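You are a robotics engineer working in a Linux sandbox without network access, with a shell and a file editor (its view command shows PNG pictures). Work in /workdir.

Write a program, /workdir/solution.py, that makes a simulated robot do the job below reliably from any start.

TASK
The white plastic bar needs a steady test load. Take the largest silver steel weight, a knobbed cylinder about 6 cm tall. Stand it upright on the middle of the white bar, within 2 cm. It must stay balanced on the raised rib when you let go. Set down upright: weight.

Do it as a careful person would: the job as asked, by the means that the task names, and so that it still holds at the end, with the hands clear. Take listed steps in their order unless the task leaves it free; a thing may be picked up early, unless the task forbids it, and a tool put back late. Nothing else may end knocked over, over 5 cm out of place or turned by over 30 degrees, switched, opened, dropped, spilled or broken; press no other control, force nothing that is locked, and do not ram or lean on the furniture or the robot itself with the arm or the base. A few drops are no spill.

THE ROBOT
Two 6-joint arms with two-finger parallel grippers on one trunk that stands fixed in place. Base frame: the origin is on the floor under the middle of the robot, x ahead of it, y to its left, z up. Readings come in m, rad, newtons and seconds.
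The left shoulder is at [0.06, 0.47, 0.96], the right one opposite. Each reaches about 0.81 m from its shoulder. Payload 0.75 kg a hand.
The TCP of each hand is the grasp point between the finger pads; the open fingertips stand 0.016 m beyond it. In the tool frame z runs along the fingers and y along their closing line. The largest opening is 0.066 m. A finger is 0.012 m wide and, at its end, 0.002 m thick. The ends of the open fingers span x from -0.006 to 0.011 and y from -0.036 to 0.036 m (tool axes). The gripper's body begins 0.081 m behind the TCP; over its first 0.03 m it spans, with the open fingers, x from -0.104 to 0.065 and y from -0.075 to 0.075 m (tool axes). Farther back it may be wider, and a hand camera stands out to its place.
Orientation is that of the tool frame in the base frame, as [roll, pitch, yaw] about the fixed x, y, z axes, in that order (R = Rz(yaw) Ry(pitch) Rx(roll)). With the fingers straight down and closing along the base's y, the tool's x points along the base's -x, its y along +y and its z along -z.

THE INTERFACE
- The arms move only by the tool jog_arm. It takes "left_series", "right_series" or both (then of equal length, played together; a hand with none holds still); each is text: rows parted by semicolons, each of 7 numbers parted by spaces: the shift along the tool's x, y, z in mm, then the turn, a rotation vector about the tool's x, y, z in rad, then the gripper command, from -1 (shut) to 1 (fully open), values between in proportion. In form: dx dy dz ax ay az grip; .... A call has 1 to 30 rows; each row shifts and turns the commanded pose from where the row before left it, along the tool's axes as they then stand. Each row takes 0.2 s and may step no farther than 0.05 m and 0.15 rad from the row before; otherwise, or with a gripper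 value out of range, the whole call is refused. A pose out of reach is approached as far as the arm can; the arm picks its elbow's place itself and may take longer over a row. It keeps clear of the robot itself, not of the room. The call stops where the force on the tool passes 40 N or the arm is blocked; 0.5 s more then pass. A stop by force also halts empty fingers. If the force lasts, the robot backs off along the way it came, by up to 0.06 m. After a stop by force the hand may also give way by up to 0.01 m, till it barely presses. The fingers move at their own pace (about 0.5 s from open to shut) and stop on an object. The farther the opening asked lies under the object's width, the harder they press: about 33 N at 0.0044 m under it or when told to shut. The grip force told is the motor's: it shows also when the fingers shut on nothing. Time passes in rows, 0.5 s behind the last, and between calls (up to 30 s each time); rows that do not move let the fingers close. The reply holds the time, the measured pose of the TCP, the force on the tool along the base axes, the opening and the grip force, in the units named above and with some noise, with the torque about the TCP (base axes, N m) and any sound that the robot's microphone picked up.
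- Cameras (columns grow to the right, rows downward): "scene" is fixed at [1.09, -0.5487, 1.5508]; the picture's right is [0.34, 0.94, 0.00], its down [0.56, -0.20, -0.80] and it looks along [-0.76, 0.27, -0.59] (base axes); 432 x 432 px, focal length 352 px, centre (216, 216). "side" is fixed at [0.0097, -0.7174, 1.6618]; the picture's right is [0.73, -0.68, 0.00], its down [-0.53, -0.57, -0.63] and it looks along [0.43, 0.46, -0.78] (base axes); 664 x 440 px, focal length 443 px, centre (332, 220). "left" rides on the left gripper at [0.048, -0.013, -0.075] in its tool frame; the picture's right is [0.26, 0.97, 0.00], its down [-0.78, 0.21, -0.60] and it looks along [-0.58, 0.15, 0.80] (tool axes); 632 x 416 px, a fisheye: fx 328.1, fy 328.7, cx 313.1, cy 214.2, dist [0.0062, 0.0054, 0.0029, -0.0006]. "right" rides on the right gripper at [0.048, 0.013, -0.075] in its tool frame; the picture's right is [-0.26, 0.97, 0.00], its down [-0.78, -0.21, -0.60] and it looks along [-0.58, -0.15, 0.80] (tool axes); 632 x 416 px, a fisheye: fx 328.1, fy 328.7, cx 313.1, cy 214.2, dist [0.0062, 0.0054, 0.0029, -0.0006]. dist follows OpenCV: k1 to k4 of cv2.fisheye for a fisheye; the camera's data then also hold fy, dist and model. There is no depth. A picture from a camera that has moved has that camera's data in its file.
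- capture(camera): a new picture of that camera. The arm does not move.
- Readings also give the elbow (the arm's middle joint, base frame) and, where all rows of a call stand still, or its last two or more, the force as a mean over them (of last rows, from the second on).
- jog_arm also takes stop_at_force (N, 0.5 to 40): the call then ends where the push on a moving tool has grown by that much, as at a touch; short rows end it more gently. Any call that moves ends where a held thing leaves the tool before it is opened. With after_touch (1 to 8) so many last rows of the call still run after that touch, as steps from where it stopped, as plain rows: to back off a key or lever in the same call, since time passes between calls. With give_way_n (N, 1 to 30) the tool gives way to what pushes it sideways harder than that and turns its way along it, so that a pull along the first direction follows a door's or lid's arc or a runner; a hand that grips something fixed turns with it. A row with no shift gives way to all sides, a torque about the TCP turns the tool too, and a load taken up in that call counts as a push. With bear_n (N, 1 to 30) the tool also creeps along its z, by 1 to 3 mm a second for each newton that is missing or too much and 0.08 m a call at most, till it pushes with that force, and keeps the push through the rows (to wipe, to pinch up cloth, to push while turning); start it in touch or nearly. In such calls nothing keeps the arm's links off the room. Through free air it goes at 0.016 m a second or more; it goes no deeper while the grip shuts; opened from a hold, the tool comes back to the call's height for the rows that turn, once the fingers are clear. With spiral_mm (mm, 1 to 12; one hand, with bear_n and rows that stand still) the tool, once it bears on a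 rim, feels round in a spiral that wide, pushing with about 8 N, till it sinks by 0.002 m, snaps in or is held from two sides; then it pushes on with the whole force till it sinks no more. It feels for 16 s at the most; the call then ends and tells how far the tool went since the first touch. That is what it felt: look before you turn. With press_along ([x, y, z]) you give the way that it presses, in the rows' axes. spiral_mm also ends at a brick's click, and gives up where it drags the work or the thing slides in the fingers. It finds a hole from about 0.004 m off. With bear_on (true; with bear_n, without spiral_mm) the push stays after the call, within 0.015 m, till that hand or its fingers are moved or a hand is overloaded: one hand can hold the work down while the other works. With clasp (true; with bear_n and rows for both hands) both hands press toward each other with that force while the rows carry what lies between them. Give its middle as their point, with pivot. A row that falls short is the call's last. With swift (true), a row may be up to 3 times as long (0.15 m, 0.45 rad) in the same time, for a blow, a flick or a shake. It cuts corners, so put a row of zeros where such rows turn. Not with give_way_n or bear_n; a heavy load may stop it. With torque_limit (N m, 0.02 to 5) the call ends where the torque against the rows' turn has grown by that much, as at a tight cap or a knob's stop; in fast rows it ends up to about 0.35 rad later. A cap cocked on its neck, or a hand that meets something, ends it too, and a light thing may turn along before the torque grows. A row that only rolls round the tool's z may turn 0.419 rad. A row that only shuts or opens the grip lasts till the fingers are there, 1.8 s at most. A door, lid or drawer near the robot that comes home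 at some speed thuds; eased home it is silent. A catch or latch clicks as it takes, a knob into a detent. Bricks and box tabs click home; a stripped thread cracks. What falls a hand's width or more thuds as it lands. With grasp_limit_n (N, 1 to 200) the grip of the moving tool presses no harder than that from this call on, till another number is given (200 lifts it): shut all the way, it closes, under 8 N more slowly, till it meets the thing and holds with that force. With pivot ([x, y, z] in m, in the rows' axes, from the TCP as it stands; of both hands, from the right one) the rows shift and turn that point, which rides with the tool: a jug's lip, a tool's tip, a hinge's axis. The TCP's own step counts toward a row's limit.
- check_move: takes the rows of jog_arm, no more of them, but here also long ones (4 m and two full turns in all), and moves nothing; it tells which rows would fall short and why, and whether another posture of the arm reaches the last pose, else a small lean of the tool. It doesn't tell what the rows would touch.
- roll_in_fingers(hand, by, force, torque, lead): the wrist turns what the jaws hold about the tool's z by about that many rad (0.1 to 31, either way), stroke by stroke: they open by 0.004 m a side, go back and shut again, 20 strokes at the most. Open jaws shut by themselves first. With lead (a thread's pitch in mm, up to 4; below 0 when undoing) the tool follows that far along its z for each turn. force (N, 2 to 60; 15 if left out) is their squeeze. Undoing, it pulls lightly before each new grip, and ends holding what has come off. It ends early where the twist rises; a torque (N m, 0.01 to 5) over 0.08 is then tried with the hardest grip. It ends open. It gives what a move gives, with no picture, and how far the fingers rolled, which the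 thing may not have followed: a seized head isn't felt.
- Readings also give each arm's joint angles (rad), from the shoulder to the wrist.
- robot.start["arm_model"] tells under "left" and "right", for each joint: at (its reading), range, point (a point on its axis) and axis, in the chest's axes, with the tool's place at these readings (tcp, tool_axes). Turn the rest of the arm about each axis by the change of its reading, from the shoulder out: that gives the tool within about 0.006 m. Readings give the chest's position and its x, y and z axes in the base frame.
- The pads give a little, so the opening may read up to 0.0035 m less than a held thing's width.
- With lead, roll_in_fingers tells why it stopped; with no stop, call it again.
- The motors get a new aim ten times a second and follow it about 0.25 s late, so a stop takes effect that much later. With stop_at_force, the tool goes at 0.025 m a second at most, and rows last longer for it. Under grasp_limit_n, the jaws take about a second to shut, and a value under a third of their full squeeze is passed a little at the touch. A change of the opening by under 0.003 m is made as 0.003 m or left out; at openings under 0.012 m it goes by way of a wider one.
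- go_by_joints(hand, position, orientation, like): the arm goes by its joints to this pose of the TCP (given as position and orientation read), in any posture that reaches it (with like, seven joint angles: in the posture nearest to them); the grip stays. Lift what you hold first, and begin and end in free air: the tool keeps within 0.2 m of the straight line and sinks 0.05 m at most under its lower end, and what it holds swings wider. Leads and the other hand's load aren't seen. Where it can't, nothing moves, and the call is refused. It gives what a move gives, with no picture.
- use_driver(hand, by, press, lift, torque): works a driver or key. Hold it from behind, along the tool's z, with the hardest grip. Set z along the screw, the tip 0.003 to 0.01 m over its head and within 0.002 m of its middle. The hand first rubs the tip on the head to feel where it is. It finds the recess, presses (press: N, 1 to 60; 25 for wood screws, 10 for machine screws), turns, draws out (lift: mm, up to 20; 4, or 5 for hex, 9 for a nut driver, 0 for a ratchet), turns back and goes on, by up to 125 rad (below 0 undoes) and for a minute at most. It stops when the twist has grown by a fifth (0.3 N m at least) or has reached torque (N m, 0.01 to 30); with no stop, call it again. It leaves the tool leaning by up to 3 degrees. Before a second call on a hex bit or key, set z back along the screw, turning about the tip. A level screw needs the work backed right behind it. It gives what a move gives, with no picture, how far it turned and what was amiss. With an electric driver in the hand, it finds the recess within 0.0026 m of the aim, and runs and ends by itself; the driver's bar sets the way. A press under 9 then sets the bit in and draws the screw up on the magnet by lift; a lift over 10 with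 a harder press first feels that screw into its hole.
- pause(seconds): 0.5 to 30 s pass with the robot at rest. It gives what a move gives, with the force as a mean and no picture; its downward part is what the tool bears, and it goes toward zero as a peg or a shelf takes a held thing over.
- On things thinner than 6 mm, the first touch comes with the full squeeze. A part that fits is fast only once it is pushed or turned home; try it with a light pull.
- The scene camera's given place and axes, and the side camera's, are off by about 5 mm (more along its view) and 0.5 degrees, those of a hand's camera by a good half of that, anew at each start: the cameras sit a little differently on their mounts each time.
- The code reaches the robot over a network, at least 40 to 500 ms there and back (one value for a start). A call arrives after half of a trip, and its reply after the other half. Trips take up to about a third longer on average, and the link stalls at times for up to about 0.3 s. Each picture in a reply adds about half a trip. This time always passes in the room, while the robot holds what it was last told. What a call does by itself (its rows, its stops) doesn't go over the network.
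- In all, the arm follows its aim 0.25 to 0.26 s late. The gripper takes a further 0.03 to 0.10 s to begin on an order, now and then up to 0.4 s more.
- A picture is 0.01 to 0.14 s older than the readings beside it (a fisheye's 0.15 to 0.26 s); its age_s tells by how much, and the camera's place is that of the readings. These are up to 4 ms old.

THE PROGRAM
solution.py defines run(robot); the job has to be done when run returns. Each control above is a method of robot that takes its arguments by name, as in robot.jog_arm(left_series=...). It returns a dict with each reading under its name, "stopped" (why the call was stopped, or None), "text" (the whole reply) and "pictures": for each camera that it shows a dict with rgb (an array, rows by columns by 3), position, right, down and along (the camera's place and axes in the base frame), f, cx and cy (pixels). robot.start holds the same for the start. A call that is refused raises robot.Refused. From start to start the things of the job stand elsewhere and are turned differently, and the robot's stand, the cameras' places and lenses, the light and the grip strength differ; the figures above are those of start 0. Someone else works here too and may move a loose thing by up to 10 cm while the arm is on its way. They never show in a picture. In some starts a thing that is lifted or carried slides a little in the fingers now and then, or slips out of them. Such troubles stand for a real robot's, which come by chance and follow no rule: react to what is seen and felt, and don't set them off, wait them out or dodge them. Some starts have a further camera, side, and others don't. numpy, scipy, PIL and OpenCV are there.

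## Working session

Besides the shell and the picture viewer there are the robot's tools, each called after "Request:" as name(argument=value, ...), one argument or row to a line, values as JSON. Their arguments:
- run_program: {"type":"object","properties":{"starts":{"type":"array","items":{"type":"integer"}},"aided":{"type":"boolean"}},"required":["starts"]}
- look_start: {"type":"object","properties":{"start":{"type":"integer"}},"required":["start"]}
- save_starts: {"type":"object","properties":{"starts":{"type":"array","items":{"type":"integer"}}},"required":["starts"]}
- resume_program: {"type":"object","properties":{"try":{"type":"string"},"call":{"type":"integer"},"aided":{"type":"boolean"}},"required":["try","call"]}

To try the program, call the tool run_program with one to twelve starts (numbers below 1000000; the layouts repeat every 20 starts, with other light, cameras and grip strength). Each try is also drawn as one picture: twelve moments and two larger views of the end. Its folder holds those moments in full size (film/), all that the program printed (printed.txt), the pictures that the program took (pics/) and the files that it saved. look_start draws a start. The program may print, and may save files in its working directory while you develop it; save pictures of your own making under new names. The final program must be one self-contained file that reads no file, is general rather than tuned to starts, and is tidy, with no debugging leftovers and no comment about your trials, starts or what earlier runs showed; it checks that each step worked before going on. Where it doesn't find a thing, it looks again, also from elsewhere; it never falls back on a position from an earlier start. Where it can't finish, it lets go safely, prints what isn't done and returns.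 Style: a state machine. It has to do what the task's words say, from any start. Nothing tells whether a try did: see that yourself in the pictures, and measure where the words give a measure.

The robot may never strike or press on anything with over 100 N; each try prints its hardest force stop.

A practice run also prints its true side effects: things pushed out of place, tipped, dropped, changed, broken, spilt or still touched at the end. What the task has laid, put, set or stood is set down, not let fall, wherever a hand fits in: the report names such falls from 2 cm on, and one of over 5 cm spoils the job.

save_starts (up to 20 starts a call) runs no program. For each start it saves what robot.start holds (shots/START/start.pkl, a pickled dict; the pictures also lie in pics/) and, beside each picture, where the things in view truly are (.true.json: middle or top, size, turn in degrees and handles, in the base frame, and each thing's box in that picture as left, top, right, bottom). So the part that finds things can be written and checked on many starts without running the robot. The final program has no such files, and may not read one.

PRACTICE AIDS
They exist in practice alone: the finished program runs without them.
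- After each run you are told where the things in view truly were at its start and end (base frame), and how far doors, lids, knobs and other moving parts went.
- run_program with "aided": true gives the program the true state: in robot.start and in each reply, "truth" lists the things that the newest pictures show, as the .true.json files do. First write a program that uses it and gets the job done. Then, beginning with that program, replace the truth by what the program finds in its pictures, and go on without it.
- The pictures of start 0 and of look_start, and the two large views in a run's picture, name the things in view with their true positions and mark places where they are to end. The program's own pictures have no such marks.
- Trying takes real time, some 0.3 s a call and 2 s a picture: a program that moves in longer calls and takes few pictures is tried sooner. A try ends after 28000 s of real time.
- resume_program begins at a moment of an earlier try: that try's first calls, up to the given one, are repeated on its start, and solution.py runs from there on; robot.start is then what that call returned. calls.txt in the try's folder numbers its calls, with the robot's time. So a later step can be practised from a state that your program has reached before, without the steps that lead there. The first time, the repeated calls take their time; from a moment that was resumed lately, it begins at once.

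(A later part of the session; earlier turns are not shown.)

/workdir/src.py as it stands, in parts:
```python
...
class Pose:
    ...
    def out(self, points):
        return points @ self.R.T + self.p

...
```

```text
truly, at the end (base frame, m): 500 g test weight middle [0.551, 0.131, 0.868], turned -69.0 degrees; white bar middle [0.55, 0.13, 0.818], turned -90.0 degrees; plus jog button middle [0.642, 0.323, 0.856], slid to -0.0 (shut 0.0, open 0.004); drive switch middle [0.689, 0.483, 0.861], turned to 60.0 degrees (shut 0.0, open 60.0); speed dial middle [0.689, 0.423, 0.861], turned to 40.0 degrees (shut -40.0, open 40.0); 50 g test weight middle [0.64, -0.491, 0.822], turned -90.0 degrees; 100 g test weight middle [0.64, -0.525, 0.826], turned -90.0 degrees; 20 g test weight middle [0.64, -0.463, 0.819], turned -90.0 degrees; 200 g test weight middle [0.64, -0.565, 0.831], turned -90.0 degrees; unit dial middle [0.663, -0.353, 0.857], turned to -40.0 degrees (shut -40.0, open 40.0); weight block middle [0.64, -0.519, 0.808], turned -90.0 degrees; log button middle [0.637, -0.285, 0.852], slid to -0.0 (shut 0.0, open 0.004); stop knob middle [0.693, 0.299, 0.879], slid to 0.0 (shut 0.0, open 0.008); thin bar middle [0.65, 0.635, 0.818], turned -87.0 degrees; clear button middle [0.675, -0.307, 0.852], slid to -0.0 (shut 0.0, open 0.004); angle dial middle [0.731, 0.357, 0.861], turned to 120.0 degrees (shut -120.0, open 120.0)
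truly, parts that move: plus jog button slides from 0 (shut) to 4 (open) mm: -0 at the start, -0 to -0 on the way, -0 at the end; minus jog button slides from 0 (shut) to 4 (open) mm: -0 at the start, -0 to -0 on the way, -0 at the end; stop knob slides from 0 (shut) to 8 (open) mm: 0 at the start, 0 to 0 on the way, 0 at the end; sweep button slides from 0 (shut) to 4 (open) mm: -0 at the start, -0 to -0 on the way, -0 at the end; home button slides from 0 (shut) to 4 (open) mm: -0 at the start, -0 to -0 on the way, -0 at the end; drive switch turns from 0 (shut) to 60 (open) degrees: 60 at the start, 60 to 60 on the way, 60 at the end; speed dial turns from -40 (shut) to 40 (open) degrees: 40 at the start, 40 to 40 on the way, 40 at the end; angle dial turns from -120 (shut) to 120 (open) degrees: 120 at the start, 120 to 120 on the way, 120 at the end
The weight stands on the middle of the rib.
survey plan(r50/-12 relay) approach recover survey plan(r50/-12 relay) approach grasp carry recover put_back set_aside plan(l50/-12) approach grasp carry align lower release check

start 313: the program ran to its end; ended at 135 s after 90 calls; force stops 0; side effects: none; picture: runs/022_start313/film.png
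truly, at the start (base frame, m): 500 g test weight middle [0.48, -0.07, 0.831], turned -90.0 degrees; white bar middle [0.5, 0.13, 0.818], turned -90.0 degrees; meter switch middle [0.613, -0.217, 0.857], turned to 60.0 degrees (shut 0.0, open 60.0); log button middle [0.587, -0.285, 0.852], slid to -0.0 (shut 0.0, open 0.004); tare button middle [0.625, -0.263, 0.852], slid to -0.0 (shut 0.0, open 0.004); clear button middle [0.625, -0.307, 0.852], slid to -0.0 (shut 0.0, open 0.004); plus jog button middle [0.592, 0.323, 0.856], slid to -0.0 (shut 0.0, open 0.004); rubber tip middle [0.745, -0.125, 0.937], turned -90.0 degrees; minus jog button middle [0.592, 0.363, 0.856], slid to -0.0 (shut 0.0, open 0.004); stop knob middle [0.643, 0.299, 0.879], slid to 0.0 (shut 0.0, open 0.008); touch probe middle [0.745, -0.125, 0.872], turned -90.0 degrees; sweep button middle [0.592, 0.407, 0.856], slid to -0.0 (shut 0.0, open 0.004)
truly, at the end (base frame, m): 500 g test weight middle [0.5, 0.132, 0.868], turned -72.0 degrees; white bar middle [0.5, 0.13, 0.818], turned -90.0 degrees; minus jog button middle [0.592, 0.363, 0.856], slid to -0.0 (shut 0.0, open 0.004); plus jog button middle [0.592, 0.323, 0.856], slid to -0.0 (shut 0.0, open 0.004); 50 g test weight middle [0.59, -0.491, 0.822], turned -90.0 degrees; 100 g test weight middle [0.59, -0.525, 0.826], turned -90.0 degrees; 20 g test weight middle [0.59, -0.463, 0.819], turned -90.0 degrees; 200 g test weight middle [0.59, -0.565, 0.831], turned -90.0 degrees; unit dial middle [0.613, -0.353, 0.857], turned to -40.0 degrees (shut -40.0, open 40.0); weight block middle [0.59, -0.519, 0.808], turned -90.0 degrees; log button middle [0.587, -0.285, 0.852], slid to -0.0 (shut 0.0, open 0.004); stop knob middle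 [0.643, 0.299, 0.879], slid to 0.0 (shut 0.0, open 0.008); angle dial middle [0.681, 0.357, 0.861], turned to 120.0 degrees (shut -120.0, open 120.0); meter switch middle [0.613, -0.217, 0.857], turned to 60.0 degrees (shut 0.0, open 60.0)
truly, parts that move: meter switch turns from 0 (shut) to 60 (open) degrees: 60 at the start, 60 to 60 on the way, 60 at the end; log button slides from 0 (shut) to 4 (open) mm: -0 at the start, -0 to -0 on the way, -0 at the end; tare button slides from 0 (shut) to 4 (open) mm: -0 at the start, -0 to -0 on the way, -0 at the end; clear button slides from 0 (shut) to 4 (open) mm: -0 at the start, -0 to -0 on the way, -0 at the end; plus jog button slides from 0 (shut) to 4 (open) mm: -0 at the start, -0 to -0 on the way, -0 at the end; minus jog button slides from 0 (shut) to 4 (open) mm: -0 at the start, -0 to -0 on the way, -0 at the end; stop knob slides from 0 (shut) to 8 (open) mm: 0 at the start, 0 to 0 on the way, 0 at the end; sweep button slides from 0 (shut) to 4 (open) mm: -0 at the start, -0 to -0 on the way, -0 at the end
The weight stands on the middle of the rib.
survey plan(r50/-12 relay) approach grasp carry set_aside plan(l50/-12) approach grasp carry align lower release check

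start 314: the program ran to its end; ended at 752 s after 513 calls; force stops 4, the hardest at 40 N; side effects: weight is still touched; picture: runs/022_start314/film.png
truly, at the start (base frame, m): 500 g test weight middle [0.53, -0.22, 0.831], turned -90.0 degrees; white bar middle [0.55, -0.02, 0.818], turned -90.0 degrees; plus jog button middle [0.642, 0.173, 0.856], slid to -0.0 (shut 0.0, open 0.004); minus jog button middle [0.642, 0.213, 0.856], slid to -0.0 (shut 0.0, open 0.004); sweep button middle [0.642, 0.257, 0.856], slid to -0.0 (shut 0.0, open 0.004); stop knob middle [0.693, 0.149, 0.879], slid to 0.0 (shut 0.0, open 0.008); home button middle [0.642, 0.297, 0.856], slid to -0.0 (shut 0.0, open 0.004); go button middle [0.642, 0.337, 0.856], slid to -0.0 (shut 0.0, open 0.004); speed dial middle [0.689, 0.273, 0.861], turned to 40.0 degrees (shut -40.0, open 40.0); angle dial middle [0.731, 0.207, 0.861], turned to 120.0 degrees (shut -120.0, open 120.0)
truly, at the end (base frame, m): 500 g test weight middle [0.475, -0.242, 0.843], turned -87.0 degrees; white bar middle [0.55, -0.02, 0.818], turned -90.0 degrees; meter switch middle [0.663, -0.367, 0.857], turned to 60.0 degrees (shut 0.0, open 60.0); log button middle [0.637, -0.435, 0.852], slid to -0.0 (shut 0.0, open 0.004); tare button middle [0.675, -0.413, 0.852], slid to -0.0 (shut 0.0, open 0.004); clear button middle [0.675, -0.457, 0.852], slid to -0.0 (shut 0.0, open 0.004); unit dial middle [0.663, -0.503, 0.857], turned to -40.0 degrees (shut -40.0, open 40.0); touch probe middle [0.795, -0.275, 0.872], turned -90.0 degrees; probe stand middle [0.795, -0.275, 0.827], turned -90.0 degrees; rubber tip middle [0.795, -0.275, 0.937], turned -90.0 degrees; turntable middle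 [0.804, -0.1, 0.909], turned to 90.0 degrees (shut 0.0, open 90.0); go button middle [0.642, 0.337, 0.856], slid to -0.0 (shut 0.0, open 0.004); force plate middle [0.822, -0.1, 0.937], slid to -0.0 (shut 0.0, open 0.0); thin bar middle [0.65, 0.485, 0.818], turned -87.0 degrees; home button middle [0.642, 0.297, 0.856], slid to -0.0 (shut 0.0, open 0.004); 20 g test weight middle [0.64, -0.613, 0.819], turned -90.0 degrees
truly, parts that move: plus jog button slides from 0 (shut) to 4 (open) mm: -0 at the start, -0 to -0 on the way, -0 at the end; minus jog button slides from 0 (shut) to 4 (open) mm: -0 at the start, -0 to -0 on the way, -0 at the end; sweep button slides from 0 (shut) to 4 (open) mm: -0 at the start, -0 to -0 on the way, -0 at the end; stop knob slides from 0 (shut) to 8 (open) mm: 0 at the start, 0 to 0 on the way, 0 at the end; home button slides from 0 (shut) to 4 (open) mm: -0 at the start, -0 to -0 on the way, -0 at the end; go button slides from 0 (shut) to 4 (open) mm: -0 at the start, -0 to -0 on the way, -0 at the end; speed dial turns from -40 (shut) to 40 (open) degrees: 40 at the start, 40 to 40 on the way, 40 at the end; angle dial turns from -120 (shut) to 120 (open) degrees: 120 at the start, 120 to 120 on the way, 120 at the end
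Hindered while trying to lower the weight onto the rib: stopped in row 3 (right hand): the arm was blocked; the commanded pose is now the measured one
Hindered while trying to bring the weight over the bar: stopped in row 3 (right hand): the force on the tool passed its limit at 40 N (the readings are from after the stop); the commanded pose is now the measured one
Hindered while trying to bring the weight over the bar: stopped in row 3 (right hand): the force on the tool passed its limit at 40 N (the readings are from after the stop); the commanded pose is now the measured one
Hindered while trying to lower the weight onto the rib: stopped in row 3 (right hand): the force on the tool passed its limit at 40 N (the readings are from after the stop); the commanded pose is now the measured one
Hindered while trying to take the weight away from the bar: stopped in row 3 (right hand): the force on the tool passed its limit at 40 N (the readings are from after the stop); the commanded pose is now the measured one
Tried too often to get the hand clear.
Not done: the weight is not on the rib.
survey plan(r50/-12) approach recover survey plan(r50/-12) approach grasp carry align lower recover carry align recover carry align recover carry align lower recover put_back recover put_back set_aside recover set_aside recover set_aside recover set_aside recover set_aside recover set_aside recover set_aside recover set_aside recover set_aside recover set_aside recover set_aside put_back set_aside set_aside

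start 316: the program ran to its end; ended at 143 s after 101 calls; force stops 1, the hardest at 40 N; side effects: none; picture: runs/022_start316/film.png
truly, at the start (base frame, m): 500 g test weight middle [0.43, -0.07, 0.831], turned -90.0 degrees; white bar middle [0.45, 0.13, 0.818], turned -90.0 degrees; meter switch middle [0.563, -0.217, 0.857], turned to 60.0 degrees (shut 0.0, open 60.0); log button middle [0.537, -0.285, 0.852], slid to -0.0 (shut 0.0, open 0.004); tare button middle [0.575, -0.263, 0.852], slid to -0.0 (shut 0.0, open 0.004); clear button middle [0.575, -0.307, 0.852], slid to -0.0 (shut 0.0, open 0.004); unit dial middle [0.563, -0.353, 0.857], turned to -40.0 degrees (shut -40.0, open 40.0); rubber tip middle [0.695, -0.125, 0.937], turned -90.0 degrees; touch probe middle [0.695, -0.125, 0.872], turned -90.0 degrees; plus jog button middle [0.542, 0.323, 0.856], slid to -0.0 (shut 0.0, open 0.004); probe stand middle [0.695, -0.125, 0.827], turned -90.0 degrees; stop knob middle [0.593, 0.299, 0.879], slid to 0.0 (shut 0.0, open 0.008); turntable middle [0.704, 0.05, 0.909], turned to 90.0 degrees (shut 0.0, open 90.0); minus jog button middle [0.542, 0.363, 0.856], slid to -0.0 (shut 0.0, open 0.004); force plate middle [0.722, 0.05, 0.937], slid to -0.0 (shut 0.0, open 0.0)
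truly, at the end (base frame, m): 500 g test weight middle [0.452, 0.131, 0.868], turned -79.0 degrees; white bar middle [0.45, 0.13, 0.818], turned -90.0 degrees; 50 g test weight middle [0.54, -0.491, 0.822], turned -90.0 degrees; 100 g test weight middle [0.54, -0.525, 0.826], turned -90.0 degrees; 20 g test weight middle [0.54, -0.463, 0.819], turned -90.0 degrees; 200 g test weight middle [0.54, -0.565, 0.831], turned -90.0 degrees; unit dial middle [0.563, -0.353, 0.857], turned to -40.0 degrees (shut -40.0, open 40.0); plus jog button middle [0.542, 0.323, 0.856], slid to -0.0 (shut 0.0, open 0.004); weight block middle [0.54, -0.519, 0.808], turned -90.0 degrees; log button middle [0.537, -0.285, 0.852], slid to -0.0 (shut 0.0, open 0.004); clear button middle [0.575, -0.307, 0.852], slid to -0.0 (shut 0.0, open 0.004); stop knob middle [0.593, 0.299, 0.879], slid to 0.0 (shut 0.0, open 0.008); angle dial middle [0.631, 0.357, 0.861], turned to 120.0 degrees (shut -120.0, open 120.0); tare button middle [0.575, -0.263, 0.852], slid to -0.0 (shut 0.0, open 0.004); meter switch middle [0.563, -0.217, 0.857], turned to 60.0 degrees (shut 0.0, open 60.0); test log card middle [0.645, -0.55, 0.8], turned -86.0 degrees
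truly, parts that move: meter switch turns from 0 (shut) to 60 (open) degrees: 60 at the start, 60 to 60 on the way, 60 at the end; log button slides from 0 (shut) to 4 (open) mm: -0 at the start, -0 to -0 on the way, -0 at the end; tare button slides from 0 (shut) to 4 (open) mm: -0 at the start, -0 to -0 on the way, -0 at the end; clear button slides from 0 (shut) to 4 (open) mm: -0 at the start, -0 to -0 on the way, -0 at the end; unit dial turns from -40 (shut) to 40 (open) degrees: -40 at the start, -40 to -40 on the way, -40 at the end; plus jog button slides from 0 (shut) to 4 (open) mm: -0 at the start, -0 to -0 on the way, -0 at the end; stop knob slides from 0 (shut) to 8 (open) mm: 0 at the start, 0 to 0 on the way, 0 at the end; turntable turns from 0 (shut) to 90 (open) degrees: 90 at the start, 90 to 90 on the way, 90 at the end
Hindered while trying to carry the weight: stopped in row 2 (left hand): the force on the tool passed its limit at 40 N (the readings are from after the stop); the commanded pose is now the measured one
The weight stands on the middle of the rib.
survey plan(l50/-12) approach grasp carry recover carry recover put_back set_aside plan(l45/-12) approach grasp carry align lower release check

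start 317: the program ran to its end; ended at 188 s after 105 calls; force stops 0; side effects: none; picture: runs/022_start317/film.png
truly, at the start (base frame, m): 500 g test weight middle [0.43, -0.12, 0.831], turned -90.0 degrees; white bar middle [0.45, 0.08, 0.818], turned -90.0 degrees; meter switch middle [0.563, -0.267, 0.857], turned to 60.0 degrees (shut 0.0, open 60.0); log button middle [0.537, -0.335, 0.852], slid to -0.0 (shut 0.0, open 0.004); tare button middle [0.575, -0.313, 0.852], slid to -0.0 (shut 0.0, open 0.004); clear button middle [0.575, -0.357, 0.852], slid to -0.0 (shut 0.0, open 0.004); unit dial middle [0.563, -0.403, 0.857], turned to -40.0 degrees (shut -40.0, open 40.0); rubber tip middle [0.695, -0.175, 0.937], turned -90.0 degrees; touch probe middle [0.695, -0.175, 0.872], turned -90.0 degrees; plus jog button middle [0.542, 0.273, 0.856], slid to -0.0 (shut 0.0, open 0.004); probe stand middle [0.695, -0.175, 0.827], turned -90.0 degrees; stop knob middle [0.593, 0.249, 0.879], slid to 0.0 (shut 0.0, open 0.008); minus jog button middle [0.542, 0.313, 0.856], slid to -0.0 (shut 0.0, open 0.004); turntable middle [0.704, 0.0, 0.909], turned to 90.0 degrees (shut 0.0, open 90.0); sweep button middle [0.542, 0.357, 0.856], slid to -0.0 (shut 0.0, open 0.004); force plate middle [0.722, 0.0, 0.937], slid to -0.0 (shut 0.0, open 0.0)
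truly, at the end (base frame, m): 500 g test weight middle [0.452, 0.08, 0.868], turned -76.0 degrees; white bar middle [0.45, 0.08, 0.818], turned -90.0 degrees; go button middle [0.542, 0.437, 0.856], slid to -0.0 (shut 0.0, open 0.004); home button middle [0.542, 0.397, 0.856], slid to -0.0 (shut 0.0, open 0.004); sweep button middle [0.542, 0.357, 0.856], slid to -0.0 (shut 0.0, open 0.004); unit dial middle [0.563, -0.403, 0.857], turned to -40.0 degrees (shut -40.0, open 40.0); drive switch middle [0.589, 0.433, 0.861], turned to 60.0 degrees (shut 0.0, open 60.0); log button middle [0.537, -0.335, 0.852], slid to -0.0 (shut 0.0, open 0.004); minus jog button middle [0.542, 0.313, 0.856], slid to -0.0 (shut 0.0, open 0.004); speed dial middle [0.589, 0.373, 0.861], turned to 40.0 degrees (shut -40.0, open 40.0); 20 g test weight middle [0.54, -0.513, 0.819], turned -90.0 degrees; 50 g test weight middle [0.54, -0.541, 0.822], turned -90.0 degrees; 100 g test weight middle [0.54, -0.575, 0.826], turned -90.0 degrees; clear button middle [0.575, -0.357, 0.852], slid to -0.0 (shut 0.0, open 0.004); thin bar middle [0.55, 0.585, 0.818], turned -87.0 degrees; plus jog button middle [0.542, 0.273, 0.856], slid to -0.0 (shut 0.0, open 0.004)
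truly, parts that move: meter switch turns from 0 (shut) to 60 (open) degrees: 60 at the start, 60 to 60 on the way, 60 at the end; log button slides from 0 (shut) to 4 (open) mm: -0 at the start, -0 to -0 on the way, -0 at the end; tare button slides from 0 (shut) to 4 (open) mm: -0 at the start, -0 to -0 on the way, -0 at the end; clear button slides from 0 (shut) to 4 (open) mm: -0 at the start, -0 to -0 on the way, -0 at the end; unit dial turns from -40 (shut) to 40 (open) degrees: -40 at the start, -40 to -40 on the way, -40 at the end; plus jog button slides from 0 (shut) to 4 (open) mm: -0 at the start, -0 to -0 on the way, -0 at the end; stop knob slides from 0 (shut) to 8 (open) mm: 0 at the start, 0 to 0 on the way, 0 at the end; minus jog button slides from 0 (shut) to 4 (open) mm: -0 at the start, -0 to -0 on the way, -0 at the end
The weight stands on the middle of the rib.
survey plan(r50/-12) approach recover survey plan(r30/-12 relay) approach grasp carry set_aside plan(l50/12) approach grasp carry align lower release check

start 319: the program ran to its end; ended at 549 s after 374 calls; force stops 3, the hardest at 40 N; side effects: none; picture: runs/022_start319/film.png
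truly, at the start (base frame, m): 500 g test weight middle [0.43, -0.12, 0.831], turned -90.0 degrees; white bar middle [0.45, 0.08, 0.818], turned -90.0 degrees; meter switch middle [0.563, -0.267, 0.857], turned to 60.0 degrees (shut 0.0, open 60.0); plus jog button middle [0.542, 0.273, 0.856], slid to -0.0 (shut 0.0, open 0.004); stop knob middle [0.593, 0.249, 0.879], slid to 0.0 (shut 0.0, open 0.008); log button middle [0.537, -0.335, 0.852], slid to -0.0 (shut 0.0, open 0.004); minus jog button middle [0.542, 0.313, 0.856], slid to -0.0 (shut 0.0, open 0.004); tare button middle [0.575, -0.313, 0.852], slid to -0.0 (shut 0.0, open 0.004); sweep button middle [0.542, 0.357, 0.856], slid to -0.0 (shut 0.0, open 0.004); clear button middle [0.575, -0.357, 0.852], slid to -0.0 (shut 0.0, open 0.004); rubber tip middle [0.695, -0.175, 0.937], turned -90.0 degrees; unit dial middle [0.563, -0.403, 0.857], turned to -40.0 degrees (shut -40.0, open 40.0); angle dial middle [0.631, 0.307, 0.861], turned to 120.0 degrees (shut -120.0, open 120.0); home button middle [0.542, 0.397, 0.856], slid to -0.0 (shut 0.0, open 0.004); turntable middle [0.704, 0.0, 0.909], turned to 90.0 degrees (shut 0.0, open 90.0); touch probe middle [0.695, -0.175, 0.872], turned -90.0 degrees
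truly, at the end (base frame, m): 500 g test weight middle [0.449, 0.057, 0.868], turned -78.0 degrees; white bar middle [0.449, 0.079, 0.818], turned -90.0 degrees; unit dial middle [0.563, -0.403, 0.857], turned to -40.0 degrees (shut -40.0, open 40.0); log button middle [0.537, -0.335, 0.852], slid to -0.0 (shut 0.0, open 0.004); 20 g test weight middle [0.54, -0.513, 0.819], turned -90.0 degrees; 50 g test weight middle [0.54, -0.541, 0.822], turned -90.0 degrees; 100 g test weight middle [0.54, -0.575, 0.826], turned -90.0 degrees; clear button middle [0.575, -0.357, 0.852], slid to -0.0 (shut 0.0, open 0.004); 200 g test weight middle [0.54, -0.615, 0.831], turned -90.0 degrees; weight block middle [0.54, -0.569, 0.808], turned -90.0 degrees; thin bar middle [0.55, 0.585, 0.818], turned -87.0 degrees; tare button middle [0.575, -0.313, 0.852], slid to -0.0 (shut 0.0, open 0.004); go button middle [0.542, 0.437, 0.856], slid to -0.0 (shut 0.0, open 0.004); meter switch middle [0.563, -0.267, 0.857], turned to 60.0 degrees (shut 0.0, open 60.0); round bar middle [0.555, 0.745, 0.818], turned -96.0 degrees; home button middle [0.542, 0.397, 0.856], slid to -0.0 (shut 0.0, open 0.004)
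truly, parts that move: meter switch turns from 0 (shut) to 60 (open) degrees: 60 at the start, 60 to 60 on the way, 60 at the end; plus jog button slides from 0 (shut) to 4 (open) mm: -0 at the start, -0 to -0 on the way, -0 at the end; stop knob slides from 0 (shut) to 8 (open) mm: 0 at the start, 0 to 0 on the way, 0 at the end; log button slides from 0 (shut) to 4 (open) mm: -0 at the start, -0 to -0 on the way, -0 at the end; minus jog button slides from 0 (shut) to 4 (open) mm: -0 at the start, -0 to -0 on the way, -0 at the end; tare button slides from 0 (shut) to 4 (open) mm: -0 at the start, -0 to -0 on the way, -0 at the end; sweep button slides from 0 (shut) to 4 (open) mm: -0 at the start, -0 to -0 on the way, -0 at the end; clear button slides from 0 (shut) to 4 (open) mm: -0 at the start, -0 to -0 on the way, -0 at the end
Hindered while trying to take the weight away from the bar: stopped in row 5 (right hand): the force on the tool passed its limit at 40 N (the readings are from after the stop); the commanded pose is now the measured one
Hindered while trying to take the weight away from the bar: stopped in row 4 (right hand): the force on the tool passed its limit at 40 N (the readings are from after the stop); the commanded pose is now the measured one
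Hindered while trying to set the weight down on the bench: stopped in row 3 (right hand): the force on the tool passed its limit at 40 N (the readings are from after the stop); the commanded pose is now the measured one
The weight or the bar is not to be found.
Not done: the weight is not on the rib.
survey plan(r50/12) approach grasp carry align lower recover carry align lower recover carry align lower recover carry align lower recover put_back recover put_back recover set_aside recover set_aside recover set_aside recover survey
```

```bash
cd /workdir && python3 lg.py 022_start310 | awk '/STATE grasp/{f=1} f' | head -75 | cut -c1-170
```

```text
51 STATE grasp -> State.CARRY
52 r [0.454,-0.21,0.834] miss[-5,-4,-17] lead[7,3,20] rot[-1,3,-0] F[1,2,-15]
53 r [0.454,-0.211,0.85] miss[-0,-1,-1] lead[8,4,21] rot[-1,3,-0] F[-2,1,-13] | p18c41 W.62~0 h[1,0,-1]
54 r [0.458,-0.113,0.85] miss[6,1,2] lead[1,3,4] rot[0,1,-1] F[-10,-12,3] | p19c43 W.66~0 h[1,0,-1]
55 r [0.455,-0.027,0.847] miss[-2,-0,0] lead[3,3,4] rot[0,1,-0] F[-7,-13,4]
56 r [0.452,-0.03,0.876] miss[-2,-3,-12] lead[5,6,34] rot[-2,3,-0] F[1,-2,-15]
57 r [0.453,-0.028,0.887] miss[1,2,-1] lead[4,4,34] rot[-2,3,-0] F[1,0,-14] | p20c47 W.69~0 h[1,0,-0]
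58 r [0.457,0.083,0.893] miss[4,0,8] lead[-0,4,9] rot[-1,1,-0] F[-13,-25,-3] | p21c49 W.67~0 h[1,0,-0]
59 STATE carry -> State.ALIGN
60  | p22c50 W.67~0 h[1,0,-0] B.82/.38~8 B.82/.38~21 B.82/.38~13 B.82/.38~12 B.82/.38~21 rel[0.5,-12.7,15.4]1.4°
61 STATE align -> State.LOWER
62  | p23c51 W.67~1 h[0,1,-0] B.82/.38~0 rel[1,-12.8,15.7]1.4°
63 r [0.446,0.082,0.884] miss[-0,0,-9] lead[0,4,38] rot[-3,3,-1] F[16,27,-12] | p24c53 W.66~1 h[1,0,-1] B.75/.54~1 rel[1.1,-0.9,7.4]5.0°
64 r [0.444,0.08,0.879] miss[-1,-1,-2] lead[1,5,40] rot[-5,4,-1] F[17,30,-11] | p25c55 W.65~0 h[1,0,-0] B.76/.63~0 rel[-0.9,0.8,2.3]5.3°
65 r [0.444,0.08,0.879] miss[-1,-1,2] lead[2,6,38] rot[-5,4,-0] F[8,14,-10] | p26c57 W.65~0 h[1,0,-0] B.77/.62~0 rel[-0.9,0.9,2.9]5.3°
66 r [0.444,0.08,0.88] miss[-1,-0,3] lead[3,6,37] rot[-5,3,-0] F[-1,-3,-12] | p27c59 W.65~0 h[1,-0,-1] B.76/.61~0 rel[-0.6,0.9,3.7]5.2°
67 r [0.444,0.081,0.882] miss[-0,0,4] lead[3,6,36] rot[-4,3,-0] F[-3,-7,-13] | p28c61 W.66~0 h[1,-0,-1] B.75/.58~1 rel[0.1,0.8,5.5]5.0°
68 r [0.445,0.082,0.884] miss[-0,1,5] lead[3,5,35] rot[-4,3,-0] F[-4,-8,-13] | p29c63 W.64~0 h[1,0,-1] B.77/.54~0 rel[1.2,0.4,8.4]4.9°
69 !! stopped in row 3 (right hand): the force on the tool passed its limit at 40 N (the readings are from after the stop); the commanded pose is now the measured one
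70 r [0.446,0.083,0.876] miss[0,2,-6] lead[0,0,0] rot[-1,2,-0] F[-0,-2,-1]
71 STATE lower -> None
72 r [0.444,0.081,0.876] miss[-1,-2,-16] lead[1,2,16] rot[2,0,-0] F[-2,-5,-8]
73 r [0.443,0.078,0.876] miss[-1,-3,-16] lead[2,4,32] rot[0,1,-0] F[-1,-2,-14]
74 r [0.442,0.076,0.878] miss[-1,-2,-14] lead[3,6,45] rot[-1,2,-0] F[1,2,-17]
75 r [0.442,0.077,0.883] miss[0,0,-9] lead[3,6,54] rot[-1,2,-0] F[5,7,-21]
76 r [0.442,0.076,0.884] miss[-0,-0,-8] lead[4,7,62] rot[-2,2,-0] F[8,13,-23] | p30c70 W.61~1 h[1,-0,-1] B.74/.63~0 B.74/.63~17 B.74/.63~17 B.74/.63~17 B.74/.63~17 rel[-4
77 STATE recover -> State.CARRY
78  | p31c71 W.61~2 h[-1,0,-2]
79 STATE carry -> State.ALIGN
80  | p32c72 W.62~0 h[-1,0,-3] B.75/.58~0 B.75/.58~17 B.75/.58~17 B.75/.58~17 B.75/.58~17 rel[-4.2,3.4,10.9]3.2°
81 STATE align -> State.LOWER
82  | p33c73 W.61~2 h[-3,0,-4] B.74/.55~0 rel[-3.7,3.3,13.1]2.9°
83 !! stopped in row 2 (right hand): the force on the tool passed its limit at 40 N (the readings are from after the stop); the commanded pose is now the measured one
84 r [0.442,0.076,0.883] miss[-3,-3,1] lead[0,0,0] rot[-4,4,-1] F[-12,-21,-4]
85 STATE lower -> None
86 r [0.442,0.077,0.877] miss[0,0,-22] lead[-0,-0,2] rot[6,-2,-0] F[-8,-15,-5]
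87 r [0.442,0.077,0.877] miss[0,-0,-22] lead[-1,-0,5] rot[5,-1,-0] F[-8,-15,-6]
88 r [0.442,0.077,0.876] miss[-0,0,-23] lead[-0,-0,7] rot[5,-1,-0] F[-2,-4,-7]
89 r [0.442,0.076,0.877] miss[-0,-1,-22] lead[-0,0,10] rot[5,-1,-0] F[-6,-11,-8]
90 r [0.442,0.076,0.877] miss[-0,0,-22] lead[-0,0,12] rot[5,-1,-0] F[-4,-5,-8] | p34c80 W.31~1 W.64~5 h[2,0,-1] B.77/.69~1 B.78/.69~22 B.77/.69~21 B.78/.69~21 B.77/.69~22
91 STATE recover -> State.CARRY
92 r [0.443,0.077,0.878] miss[2,1,-10] lead[-2,-1,2] rot[5,-1,-0] F[4,6,-4]
93 r [0.443,0.078,0.878] miss[-1,0,-10] lead[-1,-1,2] rot[5,-1,-0] F[0,0,-4]
94 r [0.442,0.078,0.878] miss[-0,0,-10] lead[-0,-1,2] rot[5,-1,-0] F[-4,-7,-5]
95 r [0.442,0.078,0.878] miss[0,0,-11] lead[-0,-1,2] rot[5,-1,-0] F[-3,-4,-4]
96 r [0.442,0.078,0.877] miss[0,-0,-11] lead[-0,-1,3] rot[5,-1,-0] F[4,7,-2] | p35c86 W.64~0 h[2,0,-2]
97 STATE carry -> State.ALIGN
98  | p36c87 W.64~0 h[2,0,-1] B.79/.67~0 B.79/.67~21 B.79/.67~21 B.79/.67~21 B.79/.67~21 rel[-3.9,3.4,1.1]1.4°
99 r [0.441,0.077,0.876] miss[-1,-1,-18] lead[0,-0,10] rot[5,-1,-0] F[-4,-6,-8]
100 r [0.441,0.076,0.876] miss[-0,-0,-18] lead[0,0,10] rot[5,-1,-0] F[-5,-12,-8]
101 r [0.441,0.076,0.877] miss[0,-0,-18] lead[0,0,10] rot[5,-1,-0] F[-8,-16,-8]
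102 r [0.442,0.077,0.879] miss[1,1,-16] lead[-0,-1,8] rot[5,-1,-0] F[-8,-18,-6]
103 r [0.442,0.078,0.88] miss[0,1,-15] lead[-1,-1,6] rot[5,-1,-0] F[3,6,-7] | p37c93 W.64~0 h[2,-0,-1] B.78/.67~0 rel[-3.7,3.4,3]1.2°
104 r [0.442,0.077,0.878] miss[-1,-1,-16] lead[0,-1,8] rot[5,-1,-0] F[-1,-3,-7]
105 r [0.441,0.077,0.878] miss[-0,-1,-16] lead[0,-0,8] rot[5,-1,-0] F[-5,-12,-8]
106 r [0.442,0.078,0.879] miss[1,1,-15] lead[-0,-2,7] rot[5,-1,-0] F[0,1,-6]
107 r [0.441,0.077,0.877] miss[-1,-1,-18] lead[1,-1,10] rot[5,-1,-0] F[1,2,-7]
108 r [0.441,0.076,0.876] miss[0,-1,-18] lead[1,0,10] rot[5,-1,-0] F[-6,-11,-8] | p38c99 W.64~0 h[2,0,-1] B.77/.69~0 rel[-5.1,4.5,0.3]1.2°
109 r [0.441,0.077,0.877] miss[-0,0,-17] lead[1,-0,9] rot[5,-1,-0] F[-9,-17,-8]
110 r [0.442,0.077,0.878] miss[1,0,-16] lead[0,-0,8] rot[5,-1,-0] F[-2,-7,-8]
111 r [0.441,0.077,0.878] miss[-0,0,-17] lead[1,-0,8] rot[5,-1,-0] F[-3,-6,-8]
112 r [0.441,0.077,0.878] miss[0,-0,-16] lead[0,-0,8] rot[5,-1,-0] F[-7,-12,-7]
113 r [0.441,0.077,0.878] miss[-0,0,-16] lead[1,-0,8] rot[5,-1,-0] F[-7,-14,-8] | p39c105 W.63~0 h[2,0,-1] B.79/.68~0 rel[-4.6,4.4,1.6]1.2°
114 r [0.441,0.077,0.878] miss[0,1,-16] lead[0,-1,8] rot[5,-1,-0] F[-7,-15,-8]
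115 r [0.441,0.078,0.879] miss[-0,0,-15] lead[1,-1,7] rot[5,-1,-0] F[-4,-8,-7]
116 r [0.441,0.078,0.879] miss[0,0,-15] lead[1,-2,7] rot[5,-1,-0] F[-5,-10,-8]
117 r [0.441,0.078,0.879] miss[-0,-0,-15] lead[1,-1,7] rot[5,-1,-0] F[-6,-10,-7]
118 r [0.441,0.078,0.879] miss[0,0,-15] lead[0,-2,7] rot[5,-1,-0] F[-1,-2,-7] | p40c111 W.63~0 h[2,0,-1] B.78/.66~0 rel[-3.3,4,3.4]1.2°
119 r [0.441,0.078,0.879] miss[-0,0,-15] lead[0,-2,7] rot[5,-1,-0] F[-4,-7,-8]
120 r [0.442,0.079,0.88] miss[0,1,-14] lead[0,-2,6] rot[5,-1,-0] F[4,6,-6]
121 r [0.441,0.078,0.879] miss[-0,-1,-15] lead[0,-1,7] rot[5,-1,-0] F[-4,-9,-8]
122 r [0.441,0.079,0.879] miss[0,1,-15] lead[0,-2,7] rot[5,-1,-0] F[0,-1,-7]
123 r [0.441,0.077,0.877] miss[-1,-1,-17] lead[1,-1,9] rot[5,-1,-0] F[2,1,-6] | p41c117 W.60~0 h[2,0,-2] B.77/.68~0 rel[-4.1,4.8,1.1]1.2°
124 r [0.441,0.077,0.877] miss[0,-0,-17] lead[1,-1,9] rot[5,-1,-0] F[-2,-5,-7]
125 r [0.441,0.077,0.877] miss[-0,0,-17] lead[1,-1,9] rot[5,-1,-0] F[4,7,-8]
```

```bash
cd /workdir && python3 lg.py 022_start314 | awk '/STATE carry -> State.ALIGN/{f=1} f' | head -12 | cut -c1-150; echo ...; python3 lg.py 022_start314 | grep -n -A12 "STATE put_back -> State.SET_ASIDE" | head -14 | cut -c1-130; echo 319; python3 lg.py 022_start319 | awk '/STATE carry -> State.ALIGN/{f=1} f' | head -32 | cut -c1-170; echo 316;  python3 lg.py 022_start316 | awk '/STATE grasp/{f=1} f' | head -22 | cut -c1-130
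```

```text
60 STATE carry -> State.ALIGN
61  | p23c53 W.61~0 h[1,-2,0] B.74/.46~7 B.74/.46~19 B.74/.46~7 B.60/.41~20 B.74/.46~20 rel[-5,-15.4,12]5.5°
62 STATE align -> State.LOWER
63  | p24c54 W.61~0 h[1,-2,0] B.74/.45~0 rel[-4.6,-15.5,12.1]5.4°
64 r [0.543,-0.015,0.88] miss[-0,-3,-12] lead[2,4,40] rot[-2,2,-0] F[20,23,-14] | p25c56 W.64~1 h[1,-3,0] B.74/.59~2 rel[-5.6,-6.7,-0.2]3.8°
65 r [0.54,-0.016,0.88] miss[-3,-1,-16] lead[4,5,56] rot[-3,4,0] F[13,12,-20]
66 r [0.539,-0.016,0.883] miss[-1,-0,-13] lead[6,5,68] rot[-4,5,0] F[10,12,-24]
67 r [0.539,-0.016,0.886] miss[0,-0,-9] lead[5,5,78] rot[-5,5,-0] F[14,16,-27]
68 !! stopped in row 3 (right hand): the arm was blocked; the commanded pose is now the measured one
69 r [0.538,-0.017,0.887] miss[-1,-1,-9] lead[0,0,0] rot[-5,6,-0] F[-9,-12,-2]
70 STATE lower -> None
71 r [0.535,-0.02,0.883] miss[-3,-3,-20] lead[3,3,20] rot[-1,1,0] F[-2,-4,-10]
...
141:140 STATE put_back -> State.SET_ASIDE
142-141 r [0.456,-0.234,0.905] miss[1,0,16] lead[-1,-3,-5] rot[4,-5,1] F[3,1,2]
143-142 r [0.457,-0.234,0.894] miss[0,0,1] lead[-1,-3,-6] rot[4,-5,1] F[3,1,4]
144-143 r [0.457,-0.233,0.882] miss[0,1,0] lead[-1,-4,-6] rot[4,-5,1] F[2,3,4]
145-144 r [0.458,-0.234,0.87] miss[0,-0,0] lead[-2,-3,-6] rot[4,-5,1] F[3,2,5]
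146-145 r [0.457,-0.234,0.857] miss[-0,-0,-1] lead[-2,-3,-5] rot[3,-5,0] F[-0,-0,3]
147-146 r [0.456,-0.234,0.843] miss[-1,0,-2] lead[-1,-3,-4] rot[3,-5,1] F[-3,-2,4]
148-147 r [0.457,-0.235,0.838] miss[0,-1,1] lead[-1,-2,-5] rot[3,-5,1] F[-1,-2,4]
149-148 r [0.455,-0.235,0.836] miss[-2,-1,2] lead[1,-2,7] rot[3,-4,0] F[3,2,-12]
150-149 r [0.455,-0.235,0.836] miss[-0,0,4] lead[1,-2,4] rot[3,-4,1] F[5,4,-8]
151-150 r [0.455,-0.235,0.836] miss[-0,-0,4] lead[1,-2,4] rot[3,-4,1] F[4,4,-8]
152-151 r [0.454,-0.235,0.836] miss[-0,0,4] lead[1,-2,4] rot[3,-4,1] F[4,5,-8]
153-152 r [0.454,-0.235,0.836] miss[-0,-0,4] lead[1,-2,4] rot[3,-4,1] F[3,4,-7]
--
319
32 STATE carry -> State.ALIGN
33  | p14c31 W.63~0 h[7,-1,-3] B.79/.28~7 B.79/.28~16 B.79/.28~17 B.80/.28~17 B.79/.28~10 rel[1,7.5,13.6]4.7°
34 STATE align -> State.LOWER
35  | p15c32 W.63~0 h[7,-1,-3] B.80/.28~0 rel[1.3,7.6,13.7]4.7°
36 r [0.456,0.081,0.897] miss[-2,2,-0] lead[3,2,10] rot[-6,3,1] F[-19,-22,-4] | p16c34 W.64~0 h[7,-2,-3] B.78/.29~2 rel[-0.9,2.6,13.9]0.2°
37 r [0.457,0.082,0.905] miss[-1,0,14] lead[4,1,16] rot[-6,4,0] F[-17,-18,-6] | p17c36 W.62~0 h[7,-2,-3] B.77/.26~1 rel[-1.5,1.2,22.3]0.6°
38 r [0.458,0.082,0.911] miss[1,-0,15] lead[3,2,14] rot[-6,4,0] F[-16,-19,-7] | p18c38 W.60~0 h[7,-2,-3] B.77/.22~1 rel[-0.5,-1,28.4]0.7°
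39 r [0.459,0.084,0.916] miss[1,1,16] lead[2,1,14] rot[-6,3,0] F[8,10,-1] | p19c40 W.59~0 h[7,-2,-3] B.79/.19~0 rel[1.4,-1.6,32.5]0.5°
40 r [0.458,0.083,0.912] miss[1,-0,9] lead[1,1,21] rot[-6,4,0] F[12,15,-2] | p20c42 W.59~0 h[7,-1,-3] B.78/.22~0 rel[-0.1,-0.9,29.3]0.8°
41 r [0.458,0.082,0.911] miss[0,-0,10] lead[0,1,20] rot[-6,4,0] F[12,14,-3] | p21c44 W.59~0 h[7,-2,-3] B.74/.23~0 rel[-0.4,-0.8,27.8]0.7°
42 r [0.458,0.082,0.91] miss[0,-0,11] lead[-0,2,19] rot[-6,4,0] F[12,13,-2] | p22c46 W.57~0 h[7,-2,-3] B.75/.23~0 rel[-0.5,-0.4,27.4]0.8°
43 r [0.458,0.083,0.91] miss[-0,-0,11] lead[-0,2,19] rot[-6,4,0] F[11,12,-3] | p23c48 W.57~0 h[7,-1,-3] B.78/.23~0 rel[-0.6,0,27.3]0.6°
44 r [0.457,0.083,0.91] miss[-0,-0,11] lead[0,2,19] rot[-6,4,0] F[-1,-2,-5] | p24c50 W.56~0 h[7,-1,-3] B.78/.23~0 rel[-0.5,0.3,27]0.8°
45 r [0.457,0.083,0.91] miss[-1,-0,10] lead[1,3,20] rot[-6,4,0] F[-4,-4,-5] | p25c52 W.56~0 h[7,-2,-3] B.79/.24~0 rel[-0.5,0.6,26.8]0.7°
46 r [0.457,0.083,0.91] miss[-0,-0,11] lead[2,3,19] rot[-6,4,0] F[-2,-2,-4] | p26c54 W.56~0 h[7,-2,-3] B.79/.24~0 rel[-0.6,0.7,27.1]0.5°
47 r [0.457,0.083,0.911] miss[-0,-0,12] lead[2,3,18] rot[-6,4,0] F[-12,-14,-6] | p27c56 W.54~0 h[7,-2,-2] B.79/.22~0 rel[-0,0.3,28]0.7°
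48 r [0.457,0.083,0.912] miss[-0,0,12] lead[2,3,18] rot[-6,4,0] F[-4,-6,-3] | p28c58 W.54~0 h[7,-2,-3] B.78/.22~0 rel[0.3,-0.1,29.1]0.4°
49 r [0.458,0.084,0.913] miss[0,0,12] lead[2,2,18] rot[-6,4,0] F[-6,-6,-4] | p29c60 W.57~0 h[7,-2,-3] B.77/.22~0 rel[0.4,-0.2,29.9]0.6°
50 r [0.458,0.084,0.913] miss[0,0,12] lead[1,2,18] rot[-6,4,0] F[1,0,-2] | p30c62 W.58~0 h[7,-2,-3] B.77/.21~0 rel[0.5,-0.2,30.5]0.8°
51 r [0.458,0.084,0.914] miss[0,1,12] lead[1,1,18] rot[-6,4,0] F[10,12,-2] | p31c64 W.59~0 h[7,-1,-3] B.75/.21~0 rel[0.8,-0.4,30.6]0.9°
52 r [0.458,0.084,0.913] miss[0,0,12] lead[1,1,18] rot[-6,4,0] F[12,13,-1] | p32c66 W.59~0 h[7,-1,-3] B.78/.21~0 rel[0.6,-0.1,30.3]0.9°
53 r [0.458,0.083,0.913] miss[-0,0,12] lead[1,1,18] rot[-6,4,0] F[9,12,-1] | p33c68 W.59~0 h[7,-2,-3] B.78/.21~0 rel[0.5,-0,29.9]1.1°
54 r [0.457,0.083,0.911] miss[-0,0,10] lead[1,1,20] rot[-6,4,0] F[13,14,-2] | p34c70 W.60~0 h[8,-1,-3] B.79/.21~1 rel[0.1,0.2,29.5]1.2°
55 r [0.457,0.083,0.911] miss[0,0,12] lead[1,1,18] rot[-6,4,0] F[8,10,-3] | p35c72 W.60~0 h[7,-1,-3] B.78/.22~1 rel[-0.2,0.4,28.2]1.2°
56 r [0.457,0.083,0.91] miss[-1,-1,11] lead[2,1,19] rot[-6,4,0] F[5,5,-3] | p36c74 W.58~0 h[7,-2,-3] B.78/.23~0 rel[-0.8,0.8,27.7]1.0°
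57 r [0.457,0.082,0.91] miss[-1,-1,11] lead[3,2,19] rot[-6,4,0] F[-2,-2,-4] | p37c76 W.59~0 h[7,-2,-3] B.78/.23~0 rel[-1,0.8,27.6]1.0°
58 r [0.458,0.083,0.912] miss[0,-0,13] lead[2,2,17] rot[-6,4,0] F[-12,-13,-6] | p38c78 W.61~0 h[8,-1,-3] B.77/.21~0 rel[-0.2,0,29.7]1.3°
59 r [0.458,0.084,0.914] miss[0,0,14] lead[2,2,16] rot[-6,4,0] F[-5,-5,-3] | p39c80 W.60~0 h[8,-1,-3] B.77/.20~0 rel[0.4,-0.5,31.2]1.5°
60 r [0.459,0.084,0.916] miss[1,1,14] lead[1,1,16] rot[-6,4,0] F[5,6,-2] | p40c82 W.58~0 h[7,-2,-3] B.77/.19~0 rel[1,-1,32.9]1.7°
61 r [0.458,0.084,0.914] miss[0,0,10] lead[1,1,20] rot[-6,4,0] F[13,15,-2] | p41c84 W.59~0 h[7,-2,-3] B.76/.20~0 rel[0.4,-0.8,31.7]1.4°
62 r [0.458,0.082,0.912] miss[0,-1,9] lead[0,2,21] rot[-6,4,0] F[13,15,-3] | p42c86 W.60~0 h[7,-1,-3] B.76/.22~0 rel[-0.3,0,29.1]1.3°
63 r [0.458,0.083,0.912] miss[-0,-0,12] lead[0,2,18] rot[-6,4,0] F[6,9,-3] | p43c88 W.61~0 h[7,-1,-3] B.76/.22~0 rel[-0.4,0.1,28.7]1.5°
316
25 STATE grasp -> State.CARRY
26 l [0.425,-0.068,0.834] miss[-3,4,-18] lead[3,-3,26] rot[3,1,-0] F[7,-7,-12]
27 l [0.422,-0.064,0.837] miss[-3,3,-15] lead[6,-6,41] rot[4,3,-0] F[3,-4,-16]
28 l [0.42,-0.062,0.838] miss[-1,2,-14] lead[7,-8,54] rot[5,3,-1] F[4,-7,-20]
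29 l [0.42,-0.061,0.839] miss[-0,1,-13] lead[7,-9,67] rot[6,4,-0] F[11,-13,-27]
30 l [0.42,-0.06,0.84] miss[-0,1,-12] lead[8,-10,79] rot[7,5,-0] F[14,-18,-31] | p11c27 W.51~1 h[3,-2,-1]
31 !! stopped in row 2 (left hand): the force on the tool passed its limit at 40 N (the readings are from after the stop); the com
32 l [0.419,-0.06,0.84] miss[-0,0,-14] lead[0,0,0] rot[7,5,-0] F[-5,5,-1]
33 STATE carry -> None
34 l [0.416,-0.057,0.836] miss[-3,3,-20] lead[3,-3,20] rot[2,1,-0] F[6,-7,-9]
35 l [0.414,-0.053,0.84] miss[-2,4,-16] lead[5,-7,35] rot[4,2,-0] F[2,-3,-15]
36 l [0.414,-0.054,0.854] miss[-0,-0,-2] lead[5,-6,37] rot[4,2,-0] F[0,-2,-16] | p12c32 W.61~1 h[4,-1,-1]
37 STATE recover -> State.CARRY
38  | p13c33 W.63~0 h[3,-1,-2]
39 l [0.434,0.009,0.874] miss[1,-10,25] lead[5,4,12] rot[2,1,-1] F[12,-14,-3] | p14c35
40 STATE carry -> State.RECOVER
41 STATE recover -> State.PUT_BACK
42 STATE put_back -> State.SET_ASIDE
43 l [0.437,0.012,0.874] miss[3,2,12] lead[1,1,-0] rot[1,-0,-0] F[3,-3,0]
44 l [0.439,0.01,0.874] miss[1,-2,11] lead[-0,3,-12] rot[-0,-0,-0] F[-2,2,6]
45 l [0.439,0.007,0.873] miss[0,-3,11] lead[-0,6,-23] rot[-1,-1,-0] F[-8,7,14]
46 grip 0.066 -> 0.0657 0.0
```

```bash
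cd /workdir && cat > fs.py <<'E'
import glob,re,sys,numpy as np
# per try and holding phase: the largest stretch, and the largest force read while holding
rows=[]
for d in sorted(glob.glob('runs/01[289]_*')+glob.glob('runs/02*_*')):
    try: L=open(d+'/out.txt').read().split('\n')
    except: continue
    for l in L:
        m=re.search(r'move (\w) .* st (\S+) bend (\S+) F (\[.*?\]) w (\S+)',l)
        if m and 0.03<float(m[5])<0.04: rows.append((d[5:],m[1],float(m[2]),float(m[3]),np.linalg.norm(eval(m[4]))))
st=np.array([r[2] for r in rows]);F=np.array([r[4] for r in rows])
for lo in np.arange(0.36,0.58,0.01):
    k=(st>=lo)&(st<lo+0.01)
    if k.any(): print('%.2f n %3d tries %2d  F p50 %.0f p95 %.0f max %.0f'%(lo,k.sum(),len({r[0] for r,x in zip(rows,k) if x}),*np.percentile(F[k],[50,95,100])))
E
python3 fs.py; for r in 310 314 316 319; do grep -A1 "!! stopped" runs/022_start$r/out.txt | grep -o "st 0.* bend [0-9-]*" | tr '\n' ';'; echo; done
```

```text
0.36 n  11 tries  7  F p50 14 p95 18 max 19
0.37 n  19 tries  8  F p50 13 p95 17 max 17
0.38 n  20 tries  5  F p50 12 p95 22 max 23
0.39 n  12 tries  8  F p50 16 p95 23 max 23
0.40 n  22 tries  6  F p50 6 p95 22 max 22
0.41 n  36 tries  8  F p50 6 p95 23 max 25
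0.42 n  30 tries 17  F p50 15 p95 22 max 23
0.43 n  44 tries 19  F p50 14 p95 18 max 24
0.44 n  63 tries 19  F p50 14 p95 24 max 25
0.45 n  42 tries 19  F p50 15 p95 22 max 25
0.46 n  34 tries 15  F p50 15 p95 19 max 21
0.47 n  53 tries 10  F p50 8 p95 19 max 25
0.48 n  62 tries 13  F p50 10 p95 22 max 26
0.49 n  45 tries  6  F p50 5 p95 20 max 22
0.50 n  25 tries  6  F p50 15 p95 30 max 38
0.51 n  20 tries  3  F p50 24 p95 36 max 38
0.52 n  49 tries 10  F p50 16 p95 28 max 34
0.53 n 197 tries 14  F p50 11 p95 26 max 37
0.54 n   9 tries  4  F p50 24 p95 32 max 34
0.55 n  90 tries  2  F p50 13 p95 26 max 35
0.56 n  12 tries  1  F p50 15 p95 25 max 26
0.57 n  73 tries  1  F p50 9 p95 20 max 34
st 0.530 bend 21;st 0.535 bend 28;st 0.556 bend 42;
st 0.525 bend 26;st 0.520 bend 23;st 0.520 bend 23;st 0.517 bend 22;st 0.534 bend 33;
st 0.510 bend 21;
st 0.576 bend 52;st 0.572 bend 52;st 0.590 bend 65;
```

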